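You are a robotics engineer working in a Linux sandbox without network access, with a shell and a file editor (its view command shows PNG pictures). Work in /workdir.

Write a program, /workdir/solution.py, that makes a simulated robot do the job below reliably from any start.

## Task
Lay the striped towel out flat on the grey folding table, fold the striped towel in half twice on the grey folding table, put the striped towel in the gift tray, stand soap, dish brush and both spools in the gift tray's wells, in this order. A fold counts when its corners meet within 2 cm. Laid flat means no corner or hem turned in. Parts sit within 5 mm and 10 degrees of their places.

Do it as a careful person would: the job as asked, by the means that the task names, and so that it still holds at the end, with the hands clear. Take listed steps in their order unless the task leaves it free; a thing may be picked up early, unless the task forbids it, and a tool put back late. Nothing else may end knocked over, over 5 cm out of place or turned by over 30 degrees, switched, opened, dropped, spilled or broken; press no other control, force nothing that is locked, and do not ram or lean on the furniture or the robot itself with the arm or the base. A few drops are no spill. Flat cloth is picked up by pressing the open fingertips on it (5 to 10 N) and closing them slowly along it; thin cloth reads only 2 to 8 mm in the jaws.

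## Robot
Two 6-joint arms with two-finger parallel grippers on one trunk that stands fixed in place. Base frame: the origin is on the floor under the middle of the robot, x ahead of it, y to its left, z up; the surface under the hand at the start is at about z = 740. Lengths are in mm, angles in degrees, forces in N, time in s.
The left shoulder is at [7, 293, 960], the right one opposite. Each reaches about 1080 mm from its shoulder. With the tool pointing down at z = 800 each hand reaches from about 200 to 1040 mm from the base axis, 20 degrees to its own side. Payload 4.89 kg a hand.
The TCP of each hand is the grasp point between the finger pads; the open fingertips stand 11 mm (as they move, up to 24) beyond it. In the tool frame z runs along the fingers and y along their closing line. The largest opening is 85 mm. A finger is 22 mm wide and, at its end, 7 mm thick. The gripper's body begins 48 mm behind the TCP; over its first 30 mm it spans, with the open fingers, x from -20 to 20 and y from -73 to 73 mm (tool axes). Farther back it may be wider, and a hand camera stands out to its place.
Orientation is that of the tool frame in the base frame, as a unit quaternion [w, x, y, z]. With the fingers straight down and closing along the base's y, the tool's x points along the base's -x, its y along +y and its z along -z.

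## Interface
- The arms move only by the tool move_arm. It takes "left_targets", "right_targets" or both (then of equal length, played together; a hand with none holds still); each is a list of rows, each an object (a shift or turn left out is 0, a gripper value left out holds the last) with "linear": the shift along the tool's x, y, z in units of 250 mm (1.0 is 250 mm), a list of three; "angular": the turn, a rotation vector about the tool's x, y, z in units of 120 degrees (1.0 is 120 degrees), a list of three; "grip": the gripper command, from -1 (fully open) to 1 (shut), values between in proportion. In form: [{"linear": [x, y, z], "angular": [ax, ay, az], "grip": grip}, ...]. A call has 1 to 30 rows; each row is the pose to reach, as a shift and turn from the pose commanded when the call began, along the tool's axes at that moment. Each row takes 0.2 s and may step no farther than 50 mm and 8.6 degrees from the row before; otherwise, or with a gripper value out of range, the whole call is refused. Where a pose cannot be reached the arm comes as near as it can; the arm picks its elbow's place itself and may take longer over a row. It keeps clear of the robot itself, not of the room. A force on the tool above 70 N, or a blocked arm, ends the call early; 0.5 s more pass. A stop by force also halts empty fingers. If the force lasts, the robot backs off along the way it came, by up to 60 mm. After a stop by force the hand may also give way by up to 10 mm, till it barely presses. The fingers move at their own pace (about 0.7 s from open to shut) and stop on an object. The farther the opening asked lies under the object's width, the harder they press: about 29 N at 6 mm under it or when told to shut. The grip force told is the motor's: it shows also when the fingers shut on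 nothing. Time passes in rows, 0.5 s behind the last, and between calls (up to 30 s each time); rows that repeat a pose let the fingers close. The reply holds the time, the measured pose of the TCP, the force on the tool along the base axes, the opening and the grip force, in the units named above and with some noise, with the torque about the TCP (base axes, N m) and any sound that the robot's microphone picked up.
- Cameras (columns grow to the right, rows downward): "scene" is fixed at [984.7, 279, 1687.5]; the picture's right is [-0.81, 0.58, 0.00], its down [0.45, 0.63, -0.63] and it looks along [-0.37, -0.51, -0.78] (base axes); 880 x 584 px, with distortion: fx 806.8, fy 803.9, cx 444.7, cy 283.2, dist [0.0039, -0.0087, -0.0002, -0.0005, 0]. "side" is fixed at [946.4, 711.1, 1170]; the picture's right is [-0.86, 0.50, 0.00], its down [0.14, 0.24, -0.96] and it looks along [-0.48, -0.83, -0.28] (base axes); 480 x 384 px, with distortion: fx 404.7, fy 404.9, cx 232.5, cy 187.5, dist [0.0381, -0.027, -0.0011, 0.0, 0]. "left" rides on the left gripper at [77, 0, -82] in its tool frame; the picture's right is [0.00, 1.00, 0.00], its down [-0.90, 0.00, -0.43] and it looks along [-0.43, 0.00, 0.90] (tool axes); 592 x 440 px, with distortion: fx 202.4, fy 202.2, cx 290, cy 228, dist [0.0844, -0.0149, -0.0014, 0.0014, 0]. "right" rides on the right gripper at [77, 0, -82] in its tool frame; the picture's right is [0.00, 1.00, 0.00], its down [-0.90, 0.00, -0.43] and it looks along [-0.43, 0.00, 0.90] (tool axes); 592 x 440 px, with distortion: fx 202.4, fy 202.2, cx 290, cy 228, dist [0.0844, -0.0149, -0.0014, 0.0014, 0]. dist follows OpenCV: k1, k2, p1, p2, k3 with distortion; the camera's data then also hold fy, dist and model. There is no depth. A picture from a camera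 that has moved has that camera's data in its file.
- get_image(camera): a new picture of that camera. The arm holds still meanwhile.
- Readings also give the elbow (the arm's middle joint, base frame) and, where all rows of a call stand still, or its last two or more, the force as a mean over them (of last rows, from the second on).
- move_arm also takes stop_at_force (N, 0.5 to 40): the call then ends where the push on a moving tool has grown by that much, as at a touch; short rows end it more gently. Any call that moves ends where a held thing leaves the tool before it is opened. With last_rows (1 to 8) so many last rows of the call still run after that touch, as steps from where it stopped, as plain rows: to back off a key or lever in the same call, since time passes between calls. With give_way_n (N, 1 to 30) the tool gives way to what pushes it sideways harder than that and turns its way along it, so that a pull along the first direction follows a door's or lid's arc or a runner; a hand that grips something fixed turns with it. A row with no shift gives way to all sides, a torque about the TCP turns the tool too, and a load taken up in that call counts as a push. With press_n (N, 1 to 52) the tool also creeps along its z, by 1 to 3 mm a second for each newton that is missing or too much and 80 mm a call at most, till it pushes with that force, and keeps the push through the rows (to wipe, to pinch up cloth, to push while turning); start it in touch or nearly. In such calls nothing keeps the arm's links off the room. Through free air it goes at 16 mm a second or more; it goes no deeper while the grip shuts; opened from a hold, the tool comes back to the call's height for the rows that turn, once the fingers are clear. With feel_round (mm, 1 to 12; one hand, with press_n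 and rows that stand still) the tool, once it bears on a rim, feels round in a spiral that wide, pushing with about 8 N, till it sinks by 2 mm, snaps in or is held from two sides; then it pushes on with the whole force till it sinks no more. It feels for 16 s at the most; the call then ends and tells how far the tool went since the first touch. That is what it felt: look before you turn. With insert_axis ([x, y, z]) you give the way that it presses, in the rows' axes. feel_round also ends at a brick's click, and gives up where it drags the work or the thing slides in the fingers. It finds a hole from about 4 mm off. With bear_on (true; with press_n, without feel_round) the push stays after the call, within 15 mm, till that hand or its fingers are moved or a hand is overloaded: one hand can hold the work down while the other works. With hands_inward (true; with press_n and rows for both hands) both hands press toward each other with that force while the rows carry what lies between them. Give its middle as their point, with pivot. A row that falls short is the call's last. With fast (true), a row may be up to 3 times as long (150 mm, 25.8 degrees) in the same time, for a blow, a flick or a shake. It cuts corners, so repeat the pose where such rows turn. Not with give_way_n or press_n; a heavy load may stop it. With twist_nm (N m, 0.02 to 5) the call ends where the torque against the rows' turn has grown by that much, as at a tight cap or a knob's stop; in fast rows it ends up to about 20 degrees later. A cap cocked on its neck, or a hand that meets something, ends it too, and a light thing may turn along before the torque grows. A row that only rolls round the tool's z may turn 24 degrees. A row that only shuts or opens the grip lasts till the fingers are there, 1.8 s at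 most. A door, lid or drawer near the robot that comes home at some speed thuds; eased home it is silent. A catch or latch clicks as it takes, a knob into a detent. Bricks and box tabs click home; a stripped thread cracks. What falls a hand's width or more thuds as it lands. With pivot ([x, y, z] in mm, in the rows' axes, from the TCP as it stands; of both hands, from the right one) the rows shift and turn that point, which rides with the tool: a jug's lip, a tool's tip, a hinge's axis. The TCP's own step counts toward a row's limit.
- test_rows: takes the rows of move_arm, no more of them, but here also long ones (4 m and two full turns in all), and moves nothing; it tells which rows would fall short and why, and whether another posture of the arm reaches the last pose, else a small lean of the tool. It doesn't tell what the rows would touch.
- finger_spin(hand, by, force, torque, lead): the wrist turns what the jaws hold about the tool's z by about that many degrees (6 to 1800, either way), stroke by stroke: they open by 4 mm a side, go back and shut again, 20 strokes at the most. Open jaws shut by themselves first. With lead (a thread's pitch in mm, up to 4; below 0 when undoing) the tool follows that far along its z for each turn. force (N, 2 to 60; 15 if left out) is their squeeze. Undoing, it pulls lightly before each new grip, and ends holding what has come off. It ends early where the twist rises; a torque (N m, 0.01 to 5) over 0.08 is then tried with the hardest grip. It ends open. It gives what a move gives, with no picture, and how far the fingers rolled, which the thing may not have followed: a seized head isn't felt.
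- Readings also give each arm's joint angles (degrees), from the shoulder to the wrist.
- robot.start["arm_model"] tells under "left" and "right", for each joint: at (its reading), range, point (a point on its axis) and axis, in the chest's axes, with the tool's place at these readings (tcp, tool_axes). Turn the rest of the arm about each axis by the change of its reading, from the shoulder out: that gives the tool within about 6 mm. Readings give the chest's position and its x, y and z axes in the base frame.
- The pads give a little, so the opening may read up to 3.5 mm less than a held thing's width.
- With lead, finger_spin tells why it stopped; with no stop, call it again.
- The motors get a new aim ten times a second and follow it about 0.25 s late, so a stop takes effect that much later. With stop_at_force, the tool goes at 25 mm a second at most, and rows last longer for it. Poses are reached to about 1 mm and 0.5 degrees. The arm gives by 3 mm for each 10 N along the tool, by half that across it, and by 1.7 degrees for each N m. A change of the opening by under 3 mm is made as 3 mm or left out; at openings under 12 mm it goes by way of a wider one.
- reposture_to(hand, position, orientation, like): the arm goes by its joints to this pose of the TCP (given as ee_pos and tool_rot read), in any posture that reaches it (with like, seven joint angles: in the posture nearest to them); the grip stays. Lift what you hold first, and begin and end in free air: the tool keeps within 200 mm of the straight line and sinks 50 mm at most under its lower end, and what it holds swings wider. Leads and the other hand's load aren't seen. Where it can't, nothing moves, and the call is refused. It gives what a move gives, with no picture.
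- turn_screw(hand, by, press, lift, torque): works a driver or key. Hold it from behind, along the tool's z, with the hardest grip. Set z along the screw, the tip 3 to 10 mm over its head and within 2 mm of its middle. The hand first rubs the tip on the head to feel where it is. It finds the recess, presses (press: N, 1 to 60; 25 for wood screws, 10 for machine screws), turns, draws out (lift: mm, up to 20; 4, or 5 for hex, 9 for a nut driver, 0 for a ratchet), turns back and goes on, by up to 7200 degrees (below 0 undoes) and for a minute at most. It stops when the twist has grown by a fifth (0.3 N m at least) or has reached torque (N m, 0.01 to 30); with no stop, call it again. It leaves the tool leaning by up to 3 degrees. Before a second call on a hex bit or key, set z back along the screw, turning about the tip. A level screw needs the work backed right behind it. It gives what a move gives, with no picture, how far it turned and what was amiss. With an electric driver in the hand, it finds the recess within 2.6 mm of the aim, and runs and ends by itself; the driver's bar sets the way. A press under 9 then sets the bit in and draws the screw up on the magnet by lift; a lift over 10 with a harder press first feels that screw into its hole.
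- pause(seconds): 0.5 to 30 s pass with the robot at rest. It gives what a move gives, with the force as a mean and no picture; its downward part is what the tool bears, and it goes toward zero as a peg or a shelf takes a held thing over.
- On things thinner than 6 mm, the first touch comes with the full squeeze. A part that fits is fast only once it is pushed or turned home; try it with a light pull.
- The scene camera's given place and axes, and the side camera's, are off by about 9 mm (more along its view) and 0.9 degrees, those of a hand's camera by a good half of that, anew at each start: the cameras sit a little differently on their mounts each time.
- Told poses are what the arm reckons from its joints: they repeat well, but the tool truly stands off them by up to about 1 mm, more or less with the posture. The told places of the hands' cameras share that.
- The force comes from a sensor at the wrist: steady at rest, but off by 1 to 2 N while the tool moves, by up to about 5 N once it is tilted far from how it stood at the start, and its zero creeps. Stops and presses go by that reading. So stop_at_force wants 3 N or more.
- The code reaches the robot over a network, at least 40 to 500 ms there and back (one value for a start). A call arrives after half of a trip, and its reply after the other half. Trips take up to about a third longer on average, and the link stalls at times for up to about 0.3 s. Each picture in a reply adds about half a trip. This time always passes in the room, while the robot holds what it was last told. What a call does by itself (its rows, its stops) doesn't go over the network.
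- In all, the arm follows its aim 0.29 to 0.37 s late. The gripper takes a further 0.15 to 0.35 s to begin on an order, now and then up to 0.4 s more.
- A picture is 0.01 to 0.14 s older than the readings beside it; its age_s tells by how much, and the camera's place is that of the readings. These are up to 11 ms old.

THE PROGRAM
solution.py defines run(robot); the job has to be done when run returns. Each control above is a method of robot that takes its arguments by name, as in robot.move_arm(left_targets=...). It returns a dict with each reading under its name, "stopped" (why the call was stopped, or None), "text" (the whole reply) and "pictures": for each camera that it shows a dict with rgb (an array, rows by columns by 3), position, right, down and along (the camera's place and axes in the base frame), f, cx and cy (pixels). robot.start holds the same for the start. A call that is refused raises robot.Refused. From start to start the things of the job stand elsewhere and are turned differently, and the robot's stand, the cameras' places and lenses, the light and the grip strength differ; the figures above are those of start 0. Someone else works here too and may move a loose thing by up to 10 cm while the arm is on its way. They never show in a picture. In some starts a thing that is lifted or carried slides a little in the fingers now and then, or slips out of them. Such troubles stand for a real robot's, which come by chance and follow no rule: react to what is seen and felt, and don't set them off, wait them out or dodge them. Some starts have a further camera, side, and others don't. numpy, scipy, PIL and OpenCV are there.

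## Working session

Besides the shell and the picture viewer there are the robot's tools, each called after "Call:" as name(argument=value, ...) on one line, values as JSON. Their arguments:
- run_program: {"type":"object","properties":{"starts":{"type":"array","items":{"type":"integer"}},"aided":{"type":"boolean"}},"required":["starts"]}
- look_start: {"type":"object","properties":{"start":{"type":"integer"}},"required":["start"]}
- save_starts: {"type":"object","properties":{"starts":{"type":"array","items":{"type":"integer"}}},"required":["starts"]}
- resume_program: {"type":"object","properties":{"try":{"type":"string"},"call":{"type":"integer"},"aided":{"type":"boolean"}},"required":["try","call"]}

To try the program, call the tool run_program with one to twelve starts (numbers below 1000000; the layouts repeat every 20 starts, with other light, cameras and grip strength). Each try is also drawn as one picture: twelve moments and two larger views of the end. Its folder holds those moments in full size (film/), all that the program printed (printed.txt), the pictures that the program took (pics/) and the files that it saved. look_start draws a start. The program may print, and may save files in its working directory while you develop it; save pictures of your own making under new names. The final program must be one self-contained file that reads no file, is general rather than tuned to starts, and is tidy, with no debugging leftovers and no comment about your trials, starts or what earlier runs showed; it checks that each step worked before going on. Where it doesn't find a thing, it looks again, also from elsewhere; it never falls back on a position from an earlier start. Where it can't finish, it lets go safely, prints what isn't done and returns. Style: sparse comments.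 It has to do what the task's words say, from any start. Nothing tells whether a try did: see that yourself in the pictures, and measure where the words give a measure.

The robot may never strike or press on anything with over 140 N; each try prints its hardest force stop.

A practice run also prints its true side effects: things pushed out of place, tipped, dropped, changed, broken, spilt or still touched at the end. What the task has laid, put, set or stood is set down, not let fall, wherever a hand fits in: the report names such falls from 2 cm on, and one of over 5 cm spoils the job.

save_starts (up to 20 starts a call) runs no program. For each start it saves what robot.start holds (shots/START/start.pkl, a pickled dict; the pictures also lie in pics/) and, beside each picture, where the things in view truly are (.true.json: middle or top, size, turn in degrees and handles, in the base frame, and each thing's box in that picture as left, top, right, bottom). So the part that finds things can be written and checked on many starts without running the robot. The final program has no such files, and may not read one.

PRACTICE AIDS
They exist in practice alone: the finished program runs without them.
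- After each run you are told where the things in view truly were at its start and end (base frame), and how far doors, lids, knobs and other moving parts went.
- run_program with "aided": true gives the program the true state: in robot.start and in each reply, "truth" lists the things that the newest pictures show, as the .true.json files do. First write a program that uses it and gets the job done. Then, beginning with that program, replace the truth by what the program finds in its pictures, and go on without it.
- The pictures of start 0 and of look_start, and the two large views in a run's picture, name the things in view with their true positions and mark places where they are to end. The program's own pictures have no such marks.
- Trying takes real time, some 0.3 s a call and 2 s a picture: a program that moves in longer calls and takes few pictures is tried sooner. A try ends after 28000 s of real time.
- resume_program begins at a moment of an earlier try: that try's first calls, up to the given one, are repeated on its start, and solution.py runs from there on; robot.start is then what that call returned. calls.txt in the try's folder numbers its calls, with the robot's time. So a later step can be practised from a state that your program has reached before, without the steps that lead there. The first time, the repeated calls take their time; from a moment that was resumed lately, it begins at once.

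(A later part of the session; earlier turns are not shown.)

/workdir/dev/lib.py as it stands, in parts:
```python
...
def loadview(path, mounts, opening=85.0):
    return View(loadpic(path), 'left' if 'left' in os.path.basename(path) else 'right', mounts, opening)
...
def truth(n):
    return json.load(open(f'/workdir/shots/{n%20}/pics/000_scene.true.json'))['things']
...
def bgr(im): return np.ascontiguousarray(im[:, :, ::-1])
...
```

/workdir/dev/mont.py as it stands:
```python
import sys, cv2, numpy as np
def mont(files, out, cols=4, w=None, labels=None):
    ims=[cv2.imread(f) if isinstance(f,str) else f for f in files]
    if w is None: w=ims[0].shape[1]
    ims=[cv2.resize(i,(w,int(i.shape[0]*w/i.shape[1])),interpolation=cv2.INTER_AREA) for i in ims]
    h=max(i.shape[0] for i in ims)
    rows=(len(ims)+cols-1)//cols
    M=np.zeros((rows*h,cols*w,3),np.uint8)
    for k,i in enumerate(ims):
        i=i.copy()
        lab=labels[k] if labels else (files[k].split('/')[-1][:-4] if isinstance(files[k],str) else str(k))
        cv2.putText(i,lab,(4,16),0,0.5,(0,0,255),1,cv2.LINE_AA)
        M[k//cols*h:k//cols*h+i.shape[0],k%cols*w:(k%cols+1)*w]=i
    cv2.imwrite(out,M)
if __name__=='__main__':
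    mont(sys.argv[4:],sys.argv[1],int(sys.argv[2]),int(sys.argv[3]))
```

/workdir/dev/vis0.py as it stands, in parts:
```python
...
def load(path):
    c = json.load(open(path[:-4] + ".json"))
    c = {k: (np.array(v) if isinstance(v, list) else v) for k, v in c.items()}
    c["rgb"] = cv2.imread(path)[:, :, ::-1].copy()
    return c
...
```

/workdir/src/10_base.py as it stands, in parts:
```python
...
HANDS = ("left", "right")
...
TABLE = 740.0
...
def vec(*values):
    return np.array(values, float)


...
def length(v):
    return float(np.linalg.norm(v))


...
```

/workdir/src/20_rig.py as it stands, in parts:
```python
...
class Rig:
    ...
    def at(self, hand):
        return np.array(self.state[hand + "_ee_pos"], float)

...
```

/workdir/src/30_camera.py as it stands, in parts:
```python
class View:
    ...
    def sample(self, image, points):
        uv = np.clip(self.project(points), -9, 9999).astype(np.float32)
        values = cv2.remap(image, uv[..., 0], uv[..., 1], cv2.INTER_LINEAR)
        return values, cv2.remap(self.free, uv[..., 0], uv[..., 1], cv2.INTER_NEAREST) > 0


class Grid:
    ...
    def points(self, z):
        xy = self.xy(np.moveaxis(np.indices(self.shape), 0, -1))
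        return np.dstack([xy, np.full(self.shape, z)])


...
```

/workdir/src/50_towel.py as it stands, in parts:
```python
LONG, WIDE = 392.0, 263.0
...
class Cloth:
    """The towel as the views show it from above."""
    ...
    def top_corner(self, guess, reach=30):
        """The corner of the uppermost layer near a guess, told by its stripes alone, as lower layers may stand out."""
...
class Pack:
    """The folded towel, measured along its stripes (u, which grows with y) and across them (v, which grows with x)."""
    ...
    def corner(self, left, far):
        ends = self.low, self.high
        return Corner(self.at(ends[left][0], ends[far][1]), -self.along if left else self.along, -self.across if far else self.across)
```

View /workdir/view/k1.png

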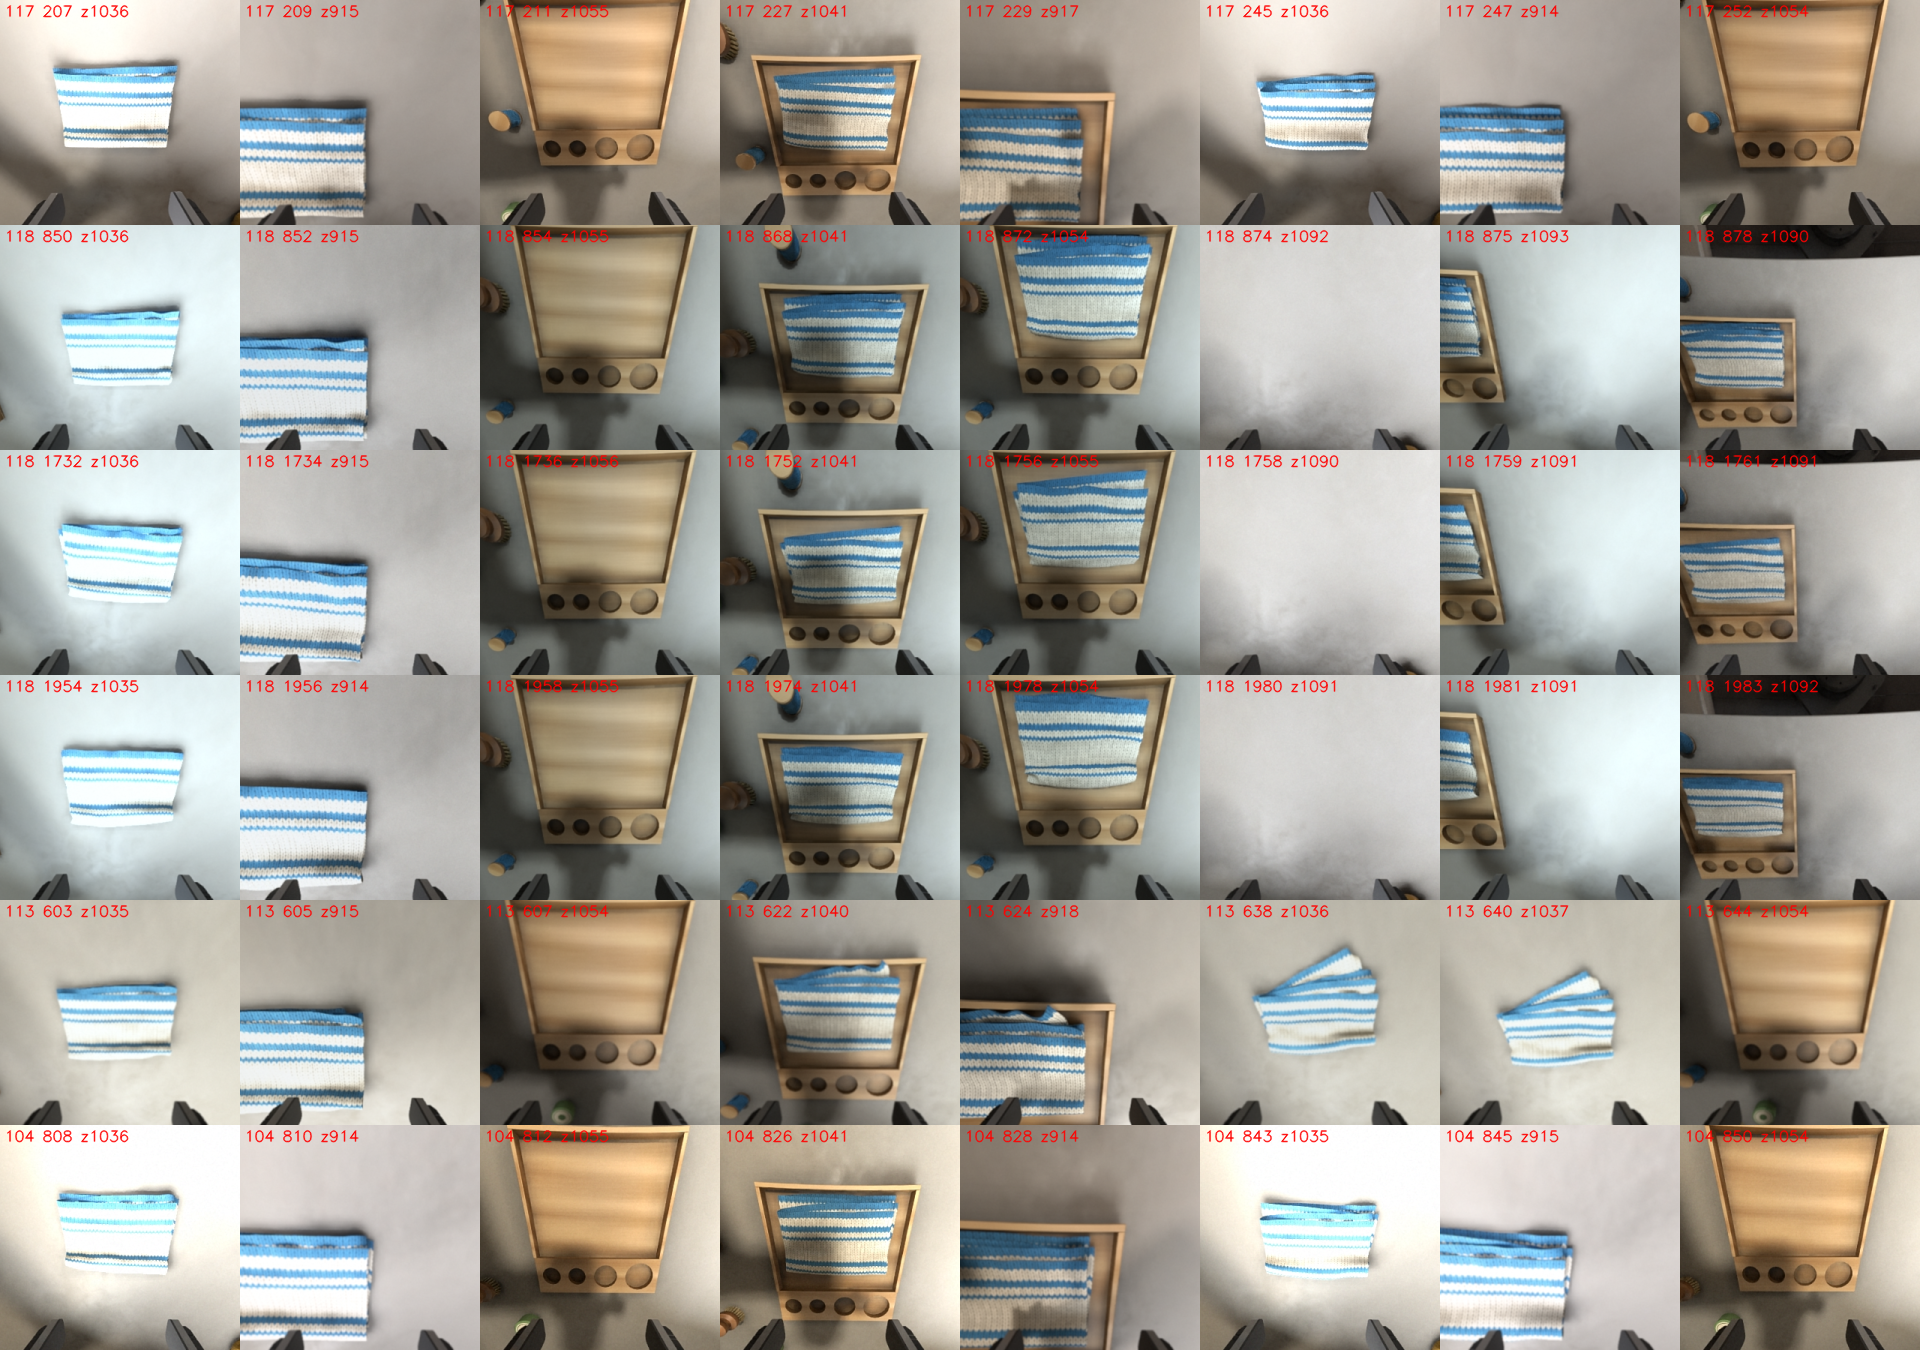

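```bash
cd /workdir; cat > /tmp/b.py <<'E'
exec(open('/workdir/dev/lib.py').read())
S=pickle.load(open('/tmp/seq.pkl','rb')); M={h:np.zeros(6) for h in HANDS}
ims=[];labs=[]
for s,P in S.items():
    for k,(n,f,p,a,t) in enumerate(P):
        if n>30 and 1039<p[2]<1044 and p[1]<-200 and 1052<P[k-1][2][2]<1059 and P[k-1][2][1]<-200 and n-P[k-1][0]>8:
            v=loadview(f,M); near=p[:2]-(42,0)
            c=Cloth([v],near,220,lambda q:q[...,1]<p[1]-110,1,TABLE+15)
            pk=Pack(c); print(s,n,pk.size,c.area)
            im=bgr(v.sample(v.rgb,c.grid.points(755))[0]); im[c.lines>0]=(0,0,255)
            ims.append(im[80:360,60:380]); labs.append('%s %d %s'%(s,n,pk.size.round()))
mont(ims,'/workdir/view/b1.png',6,300,labs)
ims=[];labs=[]
for s,P in S.items():
    att=0
    for k,(n,f,p,a,t) in enumerate(P[:-3]):
        if a[1]<-0.3 and 905<p[2]<945 and n>30 and 905<P[k-1][2][2]<915 and 905<P[k-2][2][2]<915:
            att+=1
            q=P[k+1]; kind='land' if 1036<q[2][2]<1042 else 'SLIP'
            if kind=='SLIP': q=P[k+2] if P[k+2][2][2]>1080 else q
            print(s,att,n,kind)
            ims+=[cv2.imread(f)[60:330,130:450],cv2.imread(q[1])[0:270,130:450]]; labs+=['%s/%d %d'%(s,att,n),kind]
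pickle.dump((ims,labs),open('/tmp/fl.pkl','wb'))
sel=[i for i in range(0,len(ims),2) if labs[i+1]=='SLIP']
mont([ims[i+j] for i in sel for j in (0,1)],'/workdir/view/b2.png',6,300,[labs[i+j] for i in sel for j in (0,1)])
E
python3 /tmp/b.py | tr '\n' ';'
```

```text
102 1320 [193.6 132. ] 26067;102 3093 [198.1 115.2] 21435;102 3129 [196.3 112. ] 20460;103 568 [203.2 119.5] 33217;104 826 [186.  124.9] 27516;104 1945 [195.3 116.3] 30164;112 836 [196.7 106.3] 24528;113 622 [194.6 133.4] 24610;113 2328 [194.6 119.6] 29278;114 2303 [202.1 125.1] 32974;114 2682 [198.3 122.1] 32787;115 759 [190.8 119.7] 26952;116 298 [195.  118.9] 31982;117 227 [189.2 125.2] 25878;118 868 [189.7 181.7] 25786;118 1752 [196.3 165. ] 23622;118 1974 [189.  162.7] 22706;118 2226 [193.7 186.3] 25417;119 1374 [200.4 125.5] 23648;119 1882 [194.1 120.8] 24542;102 1 858 SLIP;102 2 1279 land;102 3 1462 SLIP;102 4 2769 land;102 5 3052 land;103 1 240 land;103 2 529 land;104 1 224 SLIP;104 2 557 land;104 3 787 land;104 4 1121 land;104 5 1745 SLIP;104 6 1907 land;110 1 221 land;110 2 623 land;110 3 851 land;110 4 1381 land;110 5 1526 land;110 6 2081 land;110 7 3263 land;112 1 248 land;112 2 781 land;113 1 334 land;113 2 580 land;113 3 769 SLIP;113 4 1038 SLIP;113 5 1326 SLIP;113 6 1631 SLIP;113 7 1911 land;113 8 2289 land;114 1 182 land;114 2 808 land;114 3 1012 land;114 4 1671 land;114 5 1903 SLIP;114 6 2265 land;114 7 2644 land;115 1 225 SLIP;115 2 703 land;116 1 255 land;117 1 183 land;118 1 409 land;118 2 827 land;118 3 1356 land;118 4 1711 land;118 5 1934 land;118 6 2169 land;119 1 164 land;119 2 442 land;119 3 1171 SLIP;119 4 1319 land;119 5 1629 land;119 6 1844 land;
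```

View /workdir/view/b1.png

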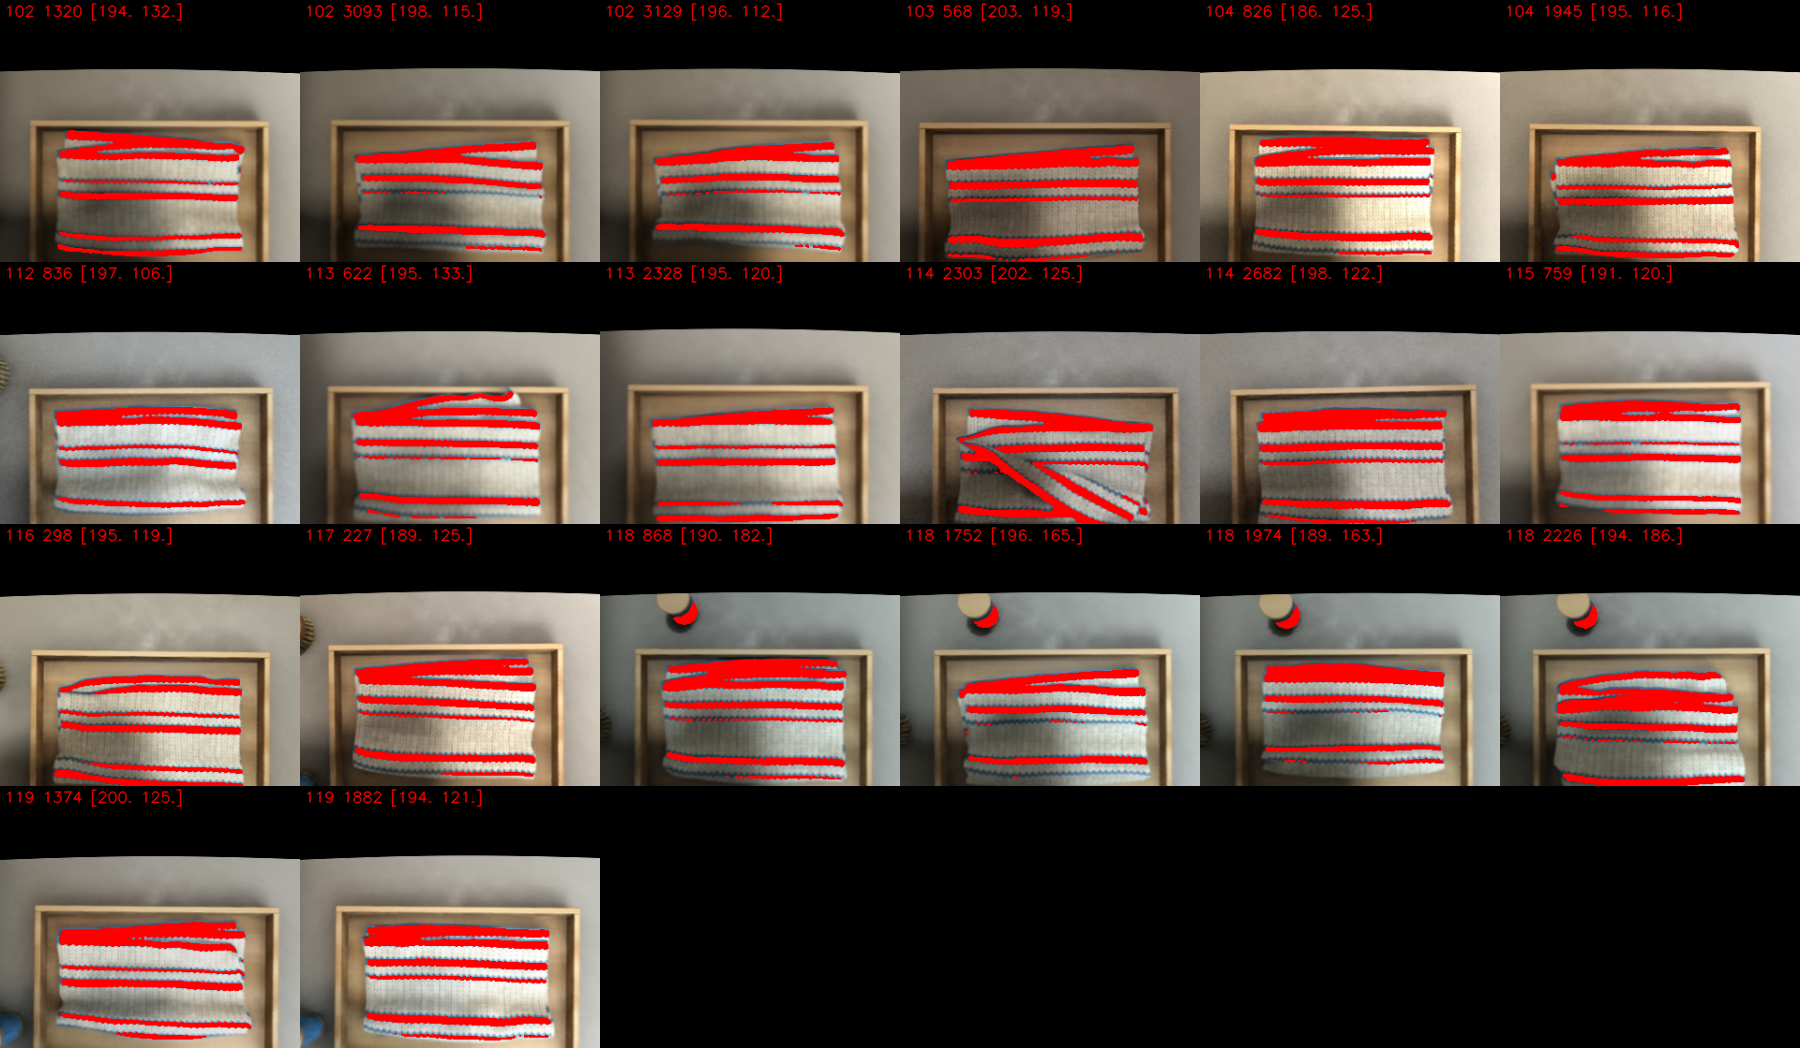

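View /workdir/view/b2.png

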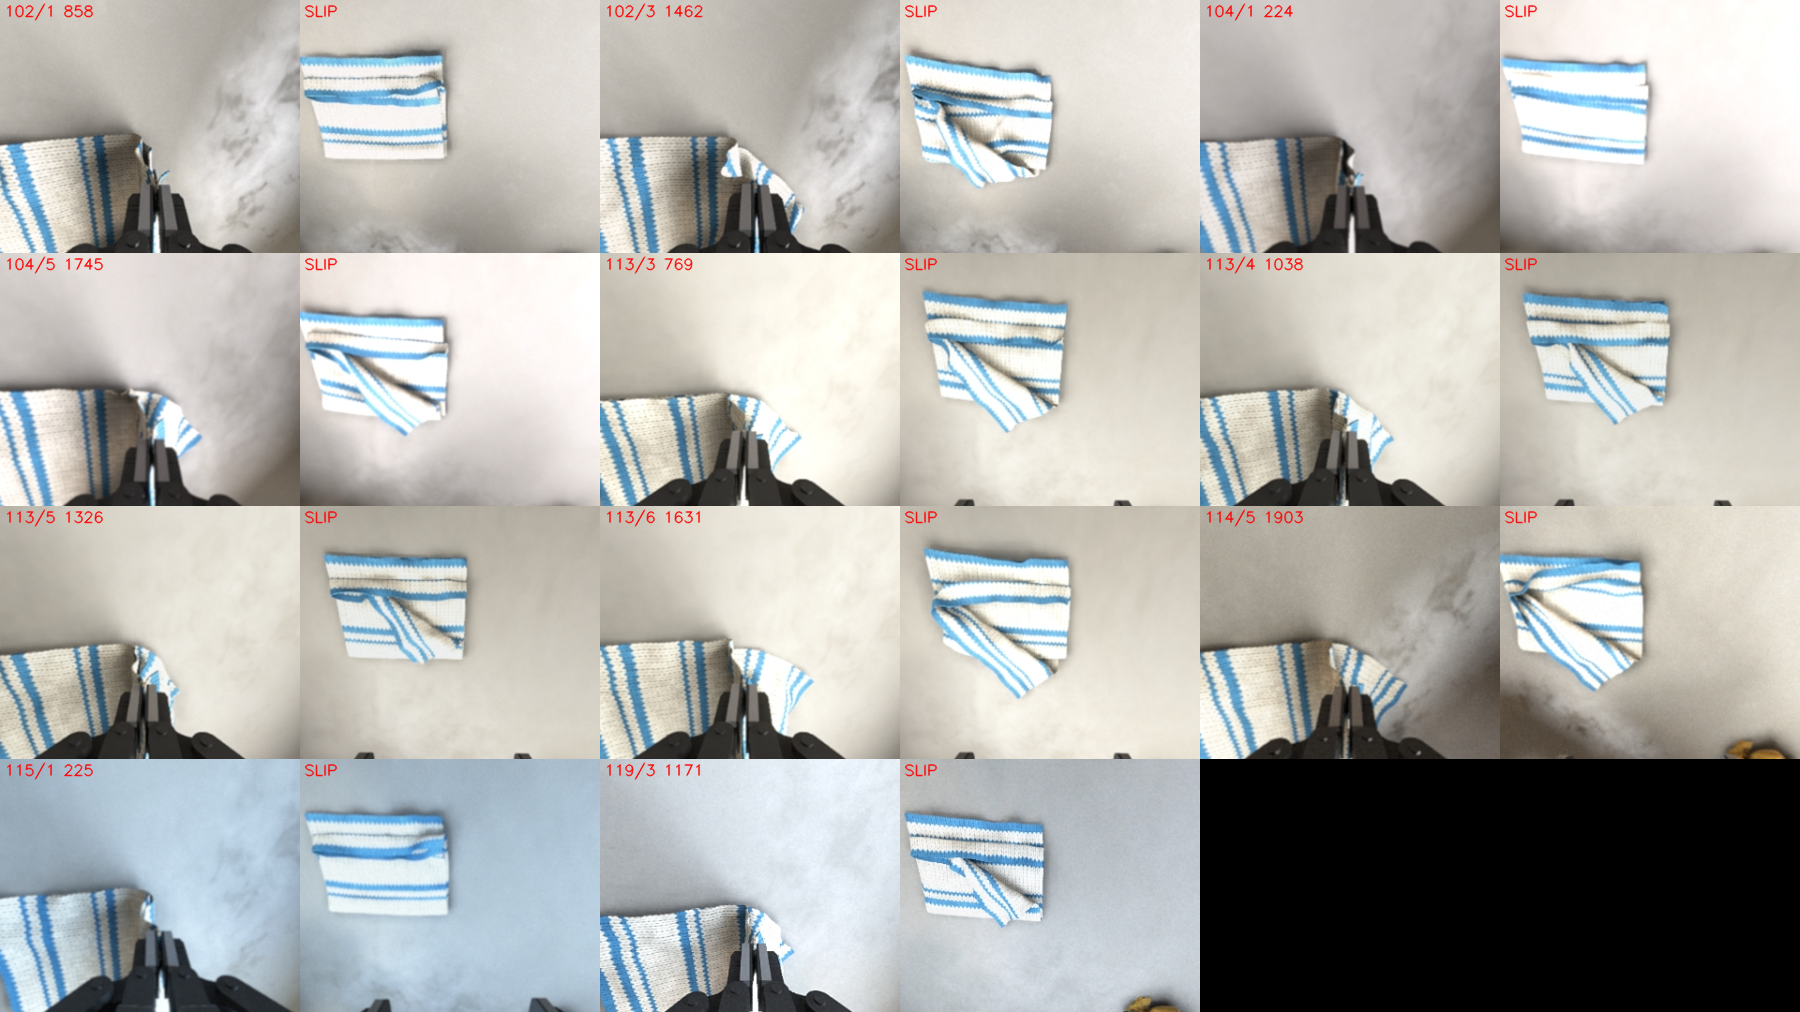

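```bash
cd /workdir; cat > /tmp/f1.py <<'E'
exec(open('/workdir/dev/lib.py').read())
S=pickle.load(open('/tmp/seq.pkl','rb')); M={h:np.zeros(6) for h in HANDS}
ims=[];labs=[];I2=[];L2=[]
for s,P in S.items():
    att=0
    for k,(n,f,p,a,t) in enumerate(P[:-3]):
        if a[1]<-0.3 and 905<p[2]<945 and n>30 and 905<P[k-1][2][2]<915 and 905<P[k-2][2][2]<915:
            att+=1
            v0=loadview(P[k-5][1],M); pk=Pack(Cloth([v0],P[k-5][2][:2]-(42,0),220,None,1,TABLE+5))
            C=[]
            for j,(left,far) in enumerate(((1,0),(0,0),(1,1),(0,1))):
                g=pk.corner(left,far); C.append(Cloth([loadview(P[k-4+j][1],M)],g.at(20,40),100,None,1,TABLE+7).top_corner(g,20))
            near,far=C[0],C[2]
            excess=[2*length(C[i].xy-C[i+1].xy)+4-LONG for i in (0,2)]
            under=[vec(e if c.overhang[0]<3 else -c.overhang[0],d.overhang[1]-c.overhang[1]) for e,c,d in zip(excess,(near,far),(far,near))]
            q=P[k+1]; kind='land' if 1036<q[2][2]<1042 else 'SLIP'
            sz=''
            if kind=='land':
                c=Cloth([loadview(q[1],M)],q[2][:2]-(42,0),220,None,1,TABLE+13); sz=Pack(c).size.round()
                I2.append(cv2.imread(q[1])[60:260,180:400]); L2.append('%s/%d %s'%(s,att,sz.astype(int)))
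            print(s,att,kind,sz,'ex',np.round(excess),'oh',near.overhang.round(),far.overhang.round(),'under',np.round(under).astype(int).tolist(),'w %.0f'%(length(near.xy-far.xy)-WIDE),'sc %.2f %.2f'%(near.score,far.score),flush=True)
            ims.append(cv2.imread(P[k-2][1])[90:230,230:370]); labs.append('%s/%d %s'%(s,att,kind[0]))
mont(ims,'/workdir/view/f1.png',11,170,labs); mont(I2,'/workdir/view/f2.png',9,200,L2)
for n in range(20):
    T=truth(n); tr=[t for t in T if 'tray' in t['name']][0]
    print(n,[(np.array(t['centre'])-tr['centre'])[:2].round().astype(int).tolist() for t in T if t['name'] in('round soap','dish brush','yarn spool','striped towel')])
E
python3 /tmp/f1.py; cat src/40_tray.py | head -45
```

```text
102 1 SLIP  ex [ 6. -3.] oh [1. 4.] [2. 6.] under [[6, 2], [-3, -2]] w -5 sc 0.88 0.94
102 2 land [188. 116.] ex [ 9. -3.] oh [-1.  1.] [ 0. 10.] under [[9, 9], [-3, -9]] w -5 sc 0.92 0.95
102 3 SLIP  ex [3. 1.] oh [-0.  4.] [-1.  9.] under [[3, 5], [1, -5]] w -3 sc 0.94 0.96
102 4 land [197. 137.] ex [-1.  4.] oh [-1.  5.] [1. 7.] under [[-1, 2], [4, -2]] w -6 sc 0.95 0.96
102 5 land [189. 109.] ex [11. -1.] oh [-1.  5.] [0. 2.] under [[11, -3], [-1, 3]] w -4 sc 0.95 0.97
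103 1 land [198. 130.] ex [3. 5.] oh [-1.  5.] [ 0. -1.] under [[3, -6], [5, 6]] w -1 sc 0.93 0.96
103 2 land [199. 115.] ex [4. 1.] oh [-1.  1.] [-0.  3.] under [[4, 2], [1, -2]] w -0 sc 0.97 0.96
104 1 SLIP  ex [6. 3.] oh [ 0. -1.] [0. 6.] under [[6, 7], [3, -7]] w -1 sc 0.97 0.96
104 2 land [200. 120.] ex [8. 5.] oh [-0.  2.] [-1.  7.] under [[8, 5], [5, -5]] w -2 sc 0.92 0.98
104 3 land [183. 100.] ex [8. 6.] oh [-0.  4.] [-1.  3.] under [[8, -1], [6, 1]] w -3 sc 0.93 0.98
104 4 land [186. 122.] ex [0. 1.] oh [-0.  5.] [-0.  5.] under [[0, 0], [1, 0]] w -3 sc 0.95 0.98
104 5 SLIP  ex [  1. -11.] oh [1. 3.] [5. 4.] under [[1, 1], [-5, -1]] w -4 sc 0.90 0.85
104 6 land [185. 109.] ex [9. 4.] oh [-0.  1.] [-1.  6.] under [[9, 6], [4, -6]] w -2 sc 0.98 0.97
110 1 land [194. 127.] ex [6. 4.] oh [0. 2.] [-0.  4.] under [[6, 2], [4, -2]] w -1 sc 0.97 0.97
110 2 land [195. 121.] ex [3. 8.] oh [-1.  7.] [-0.  1.] under [[3, -6], [8, 6]] w -2 sc 0.96 0.97
110 3 land [189. 135.] ex [6. 3.] oh [-1.  1.] [1. 4.] under [[6, 4], [3, -4]] w -2 sc 0.97 0.97
110 4 land [193. 168.] ex [ 3. -2.] oh [-0.  4.] [-1.  6.] under [[3, 2], [-2, -2]] w -1 sc 0.97 0.96
110 5 land [192. 113.] ex [-57.   4.] oh [1. 4.] [-0.  1.] under [[-57, -3], [4, 3]] w -7 sc 0.94 0.97
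110 6 land [192. 122.] ex [ -8. -15.] oh [1. 1.] [6. 8.] under [[-8, 7], [-6, -7]] w -3 sc 0.95 0.79
110 7 land [188. 121.] ex [ 2. -3.] oh [0. 0.] [-1.  9.] under [[2, 9], [-3, -9]] w -3 sc 0.97 0.98
112 1 land [194. 160.] ex [-1.  4.] oh [ 1. -1.] [-0.  3.] under [[-1, 4], [4, -4]] w 2 sc 0.98 0.96
112 2 land [193. 120.] ex [ 3. -6.] oh [-1. -3.] [0. 5.] under [[3, 8], [-6, -8]] w -1 sc 0.95 0.96
113 1 land [189. 153.] ex [ 1. -8.] oh [0. 2.] [2. 4.] under [[1, 2], [-8, -2]] w -2 sc 0.94 0.96
113 2 land [190. 103.] ex [ 2. -5.] oh [0. 2.] [1. 3.] under [[2, 2], [-5, -2]] w -3 sc 0.96 0.94
113 3 SLIP  ex [ 3. -1.] oh [ 1. -2.] [-0.  6.] under [[3, 8], [-1, -8]] w 1 sc 0.97 0.98
113 4 SLIP  ex [-2.  1.] oh [-1. -0.] [1. 2.] under [[-2, 2], [1, -2]] w 0 sc 0.97 0.98
113 5 SLIP  ex [1. 2.] oh [1. 2.] [1. 0.] under [[1, -2], [2, 2]] w -0 sc 0.98 0.97
113 6 SLIP  ex [-1.  1.] oh [-1. -1.] [-0.  5.] under [[-1, 5], [1, -5]] w 0 sc 0.98 0.95
113 7 land [194. 113.] ex [1. 3.] oh [-0.  1.] [-1.  2.] under [[1, 1], [3, -1]] w 1 sc 0.99 0.98
113 8 land [193. 119.] ex [-1.  2.] oh [0. 1.] [0. 2.] under [[-1, 2], [2, -2]] w -0 sc 0.95 0.99
114 1 land [202. 127.] ex [6. 2.] oh [0. 4.] [1. 1.] under [[6, -3], [2, 3]] w 0 sc 0.95 0.96
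114 2 land [201. 121.] ex [3. 2.] oh [-1.  3.] [1. 1.] under [[3, -2], [2, 2]] w -0 sc 0.98 0.95
114 3 land [197. 110.] ex [-0.  6.] oh [0. 2.] [0. 3.] under [[0, 1], [6, -1]] w -2 sc 0.94 0.97
114 4 land [197. 150.] ex [-6. -1.] oh [ 0. -1.] [-1.  5.] under [[-6, 7], [-1, -7]] w -1 sc 0.96 0.97
114 5 SLIP  ex [3. 3.] oh [0. 3.] [-0.  8.] under [[3, 5], [3, -5]] w -5 sc 0.97 0.98
114 6 land [193. 130.] ex [8. 3.] oh [-0.  2.] [-1.  4.] under [[8, 2], [3, -2]] w -2 sc 0.98 0.98
114 7 land [195. 108.] ex [ 2. -7.] oh [1. 0.] [0. 4.] under [[2, 4], [-7, -4]] w -1 sc 0.96 0.96
115 1 SLIP  ex [3. 4.] oh [-0.  0.] [-1.  4.] under [[3, 4], [4, -4]] w -2 sc 0.98 0.97
115 2 land [188. 110.] ex [ 1. -3.] oh [ 0. -2.] [0. 7.] under [[1, 10], [-3, -10]] w 2 sc 0.97 0.98
116 1 land [191. 119.] ex [ 3. -0.] oh [-0. -2.] [-1.  7.] under [[3, 9], [0, -9]] w -1 sc 0.96 0.97
117 1 land [187. 105.] ex [7. 3.] oh [0. 3.] [1. 4.] under [[7, 1], [3, -1]] w -1 sc 0.95 0.97
118 1 land [191. 122.] ex [-0.  5.] oh [-0.  5.] [-0. -0.] under [[0, -5], [5, 5]] w -5 sc 0.97 0.98
118 2 land [189. 105.] ex [ 5. -0.] oh [0. 2.] [1. 2.] under [[5, 0], [0, 0]] w -4 sc 0.94 0.98
118 3 land [188. 107.] ex [2. 2.] oh [ 0. -0.] [-0.  5.] under [[2, 5], [2, -5]] w -2 sc 0.94 0.98
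118 4 land [190. 105.] ex [ 2. -3.] oh [1. 3.] [2. 6.] under [[2, 3], [-3, -3]] w -2 sc 0.98 0.90
118 5 land [190. 101.] ex [3. 2.] oh [1. 3.] [2. 4.] under [[3, 1], [2, -1]] w -3 sc 0.97 0.97
118 6 land [190. 104.] ex [ 8. -0.] oh [-0.  4.] [0. 4.] under [[8, 0], [0, 0]] w -3 sc 0.95 0.98
119 1 land [194. 134.] ex [0. 6.] oh [-1.  7.] [-1.  1.] under [[0, -5], [6, 5]] w 1 sc 0.97 0.98
119 2 land [191. 111.] ex [2. 2.] oh [-1.  1.] [-0. -1.] under [[2, -2], [2, 2]] w 2 sc 0.98 0.96
119 3 SLIP  ex [ 2. -5.] oh [-1. -2.] [-0.  5.] under [[2, 8], [-5, -8]] w -2 sc 0.96 0.98
119 4 land [197. 123.] ex [-21.  -2.] oh [-1.  1.] [0. 2.] under [[-21, 1], [-2, -1]] w -1 sc 0.94 0.98
119 5 land [195. 163.] ex [ 4. -4.] oh [-0. -2.] [-0. 10.] under [[4, 12], [-4, -12]] w 1 sc 0.96 0.98
119 6 land [196. 113.] ex [-2.  4.] oh [ 1. -1.] [-1.  1.] under [[-2, 1], [4, -1]] w 2 sc 0.96 0.96
class Tray:
    """The gift tray; in its own frame the wells lie along the +x side, the largest at +y."""

    PLATE, RIM, FLOOR = TABLE + 19, TABLE + 23, TABLE + 5
    BAY = vec(-33.7, 0), vec(86, 119)
    WELLS = [(vec(89, y), r) for y, r in ((85.6, 28), (15.7, 23.5), (-44.2, 17.5), (-96, 17.5))]

    def __init__(self, x, y, yaw):
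        self.place, self.turn = vec(x, y, yaw), turn(Z, yaw)

    def world(self, points):
        return np.asarray(points, float) @ self.turn.T + at_height(self.place, 0)

    def local(self, points):
        return (np.asarray(points, float)[..., :2] - self.place[:2]) @ self.turn[:2, :2]

    def distance(self, points):
        return np.linalg.norm(np.maximum(np.abs(self.local(points)) - 126, 0), axis=-1)

    def depth_in_bay(self, points):
        return (self.BAY[1] - np.abs(self.local(points) - self.BAY[0])).min(-1)

    def bay(self):
        return self.world(at_height(self.BAY[0], 0))[:2]

    def well(self, index):
        return self.world(at_height(self.WELLS[index][0], self.PLATE))

    @classmethod
    def edges(cls):
        """Points on the upper edges of the wells and the bay, and the ways to their brighter side."""
        ring = np.array([at_height(heading(a), 0) for a in range(0, 360, 12)])
        points, normals = [at_height(c, cls.PLATE) + r * ring for c, r in cls.WELLS], [ring] * 4
        middle, half = (at_height(v, 0) for v in cls.BAY)
        for normal, z in ((X, cls.PLATE), (-X, cls.RIM), (Y, cls.RIM), (-Y, cls.RIM)):
            points.append(middle + z * Z + half * (normal + np.linspace(-0.88, 0.88, 22)[:, None] * np.cross(normal, Z)))
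            normals.append(np.tile(normal, (22, 1)))
        return np.vstack(points), np.vstack(normals)

    def refine(self, views, mounts=None, reaches=(16, 10, 6, 3, 2.5)):
        """The tray fitted to the views, and the share of its edges found; given `mounts`, these are fitted too."""
        points, normals = self.edges()
        images = [cv2.GaussianBlur(v.log.mean(2), (0, 0), 0.7) for v in views]
        x = np.concatenate([self.place] + [mounts[h] for h in HANDS if mounts])
        prior = 0.3 / np.tile([4, 4, 6, 0.5, 0.5, 0.5], 2)[:len(x) - 3]
Traceback (most recent call last):
  File "/tmp/f1.py", line 26, in <module>
    print(n,[(np.array(t['centre'])-tr['centre'])[:2].round().astype(int).tolist() for t in T if t['name'] in('round soap','dish brush','yarn spool','striped towel')])
                                    ~~^^^^^^^^^^
KeyError: 'centre'
```

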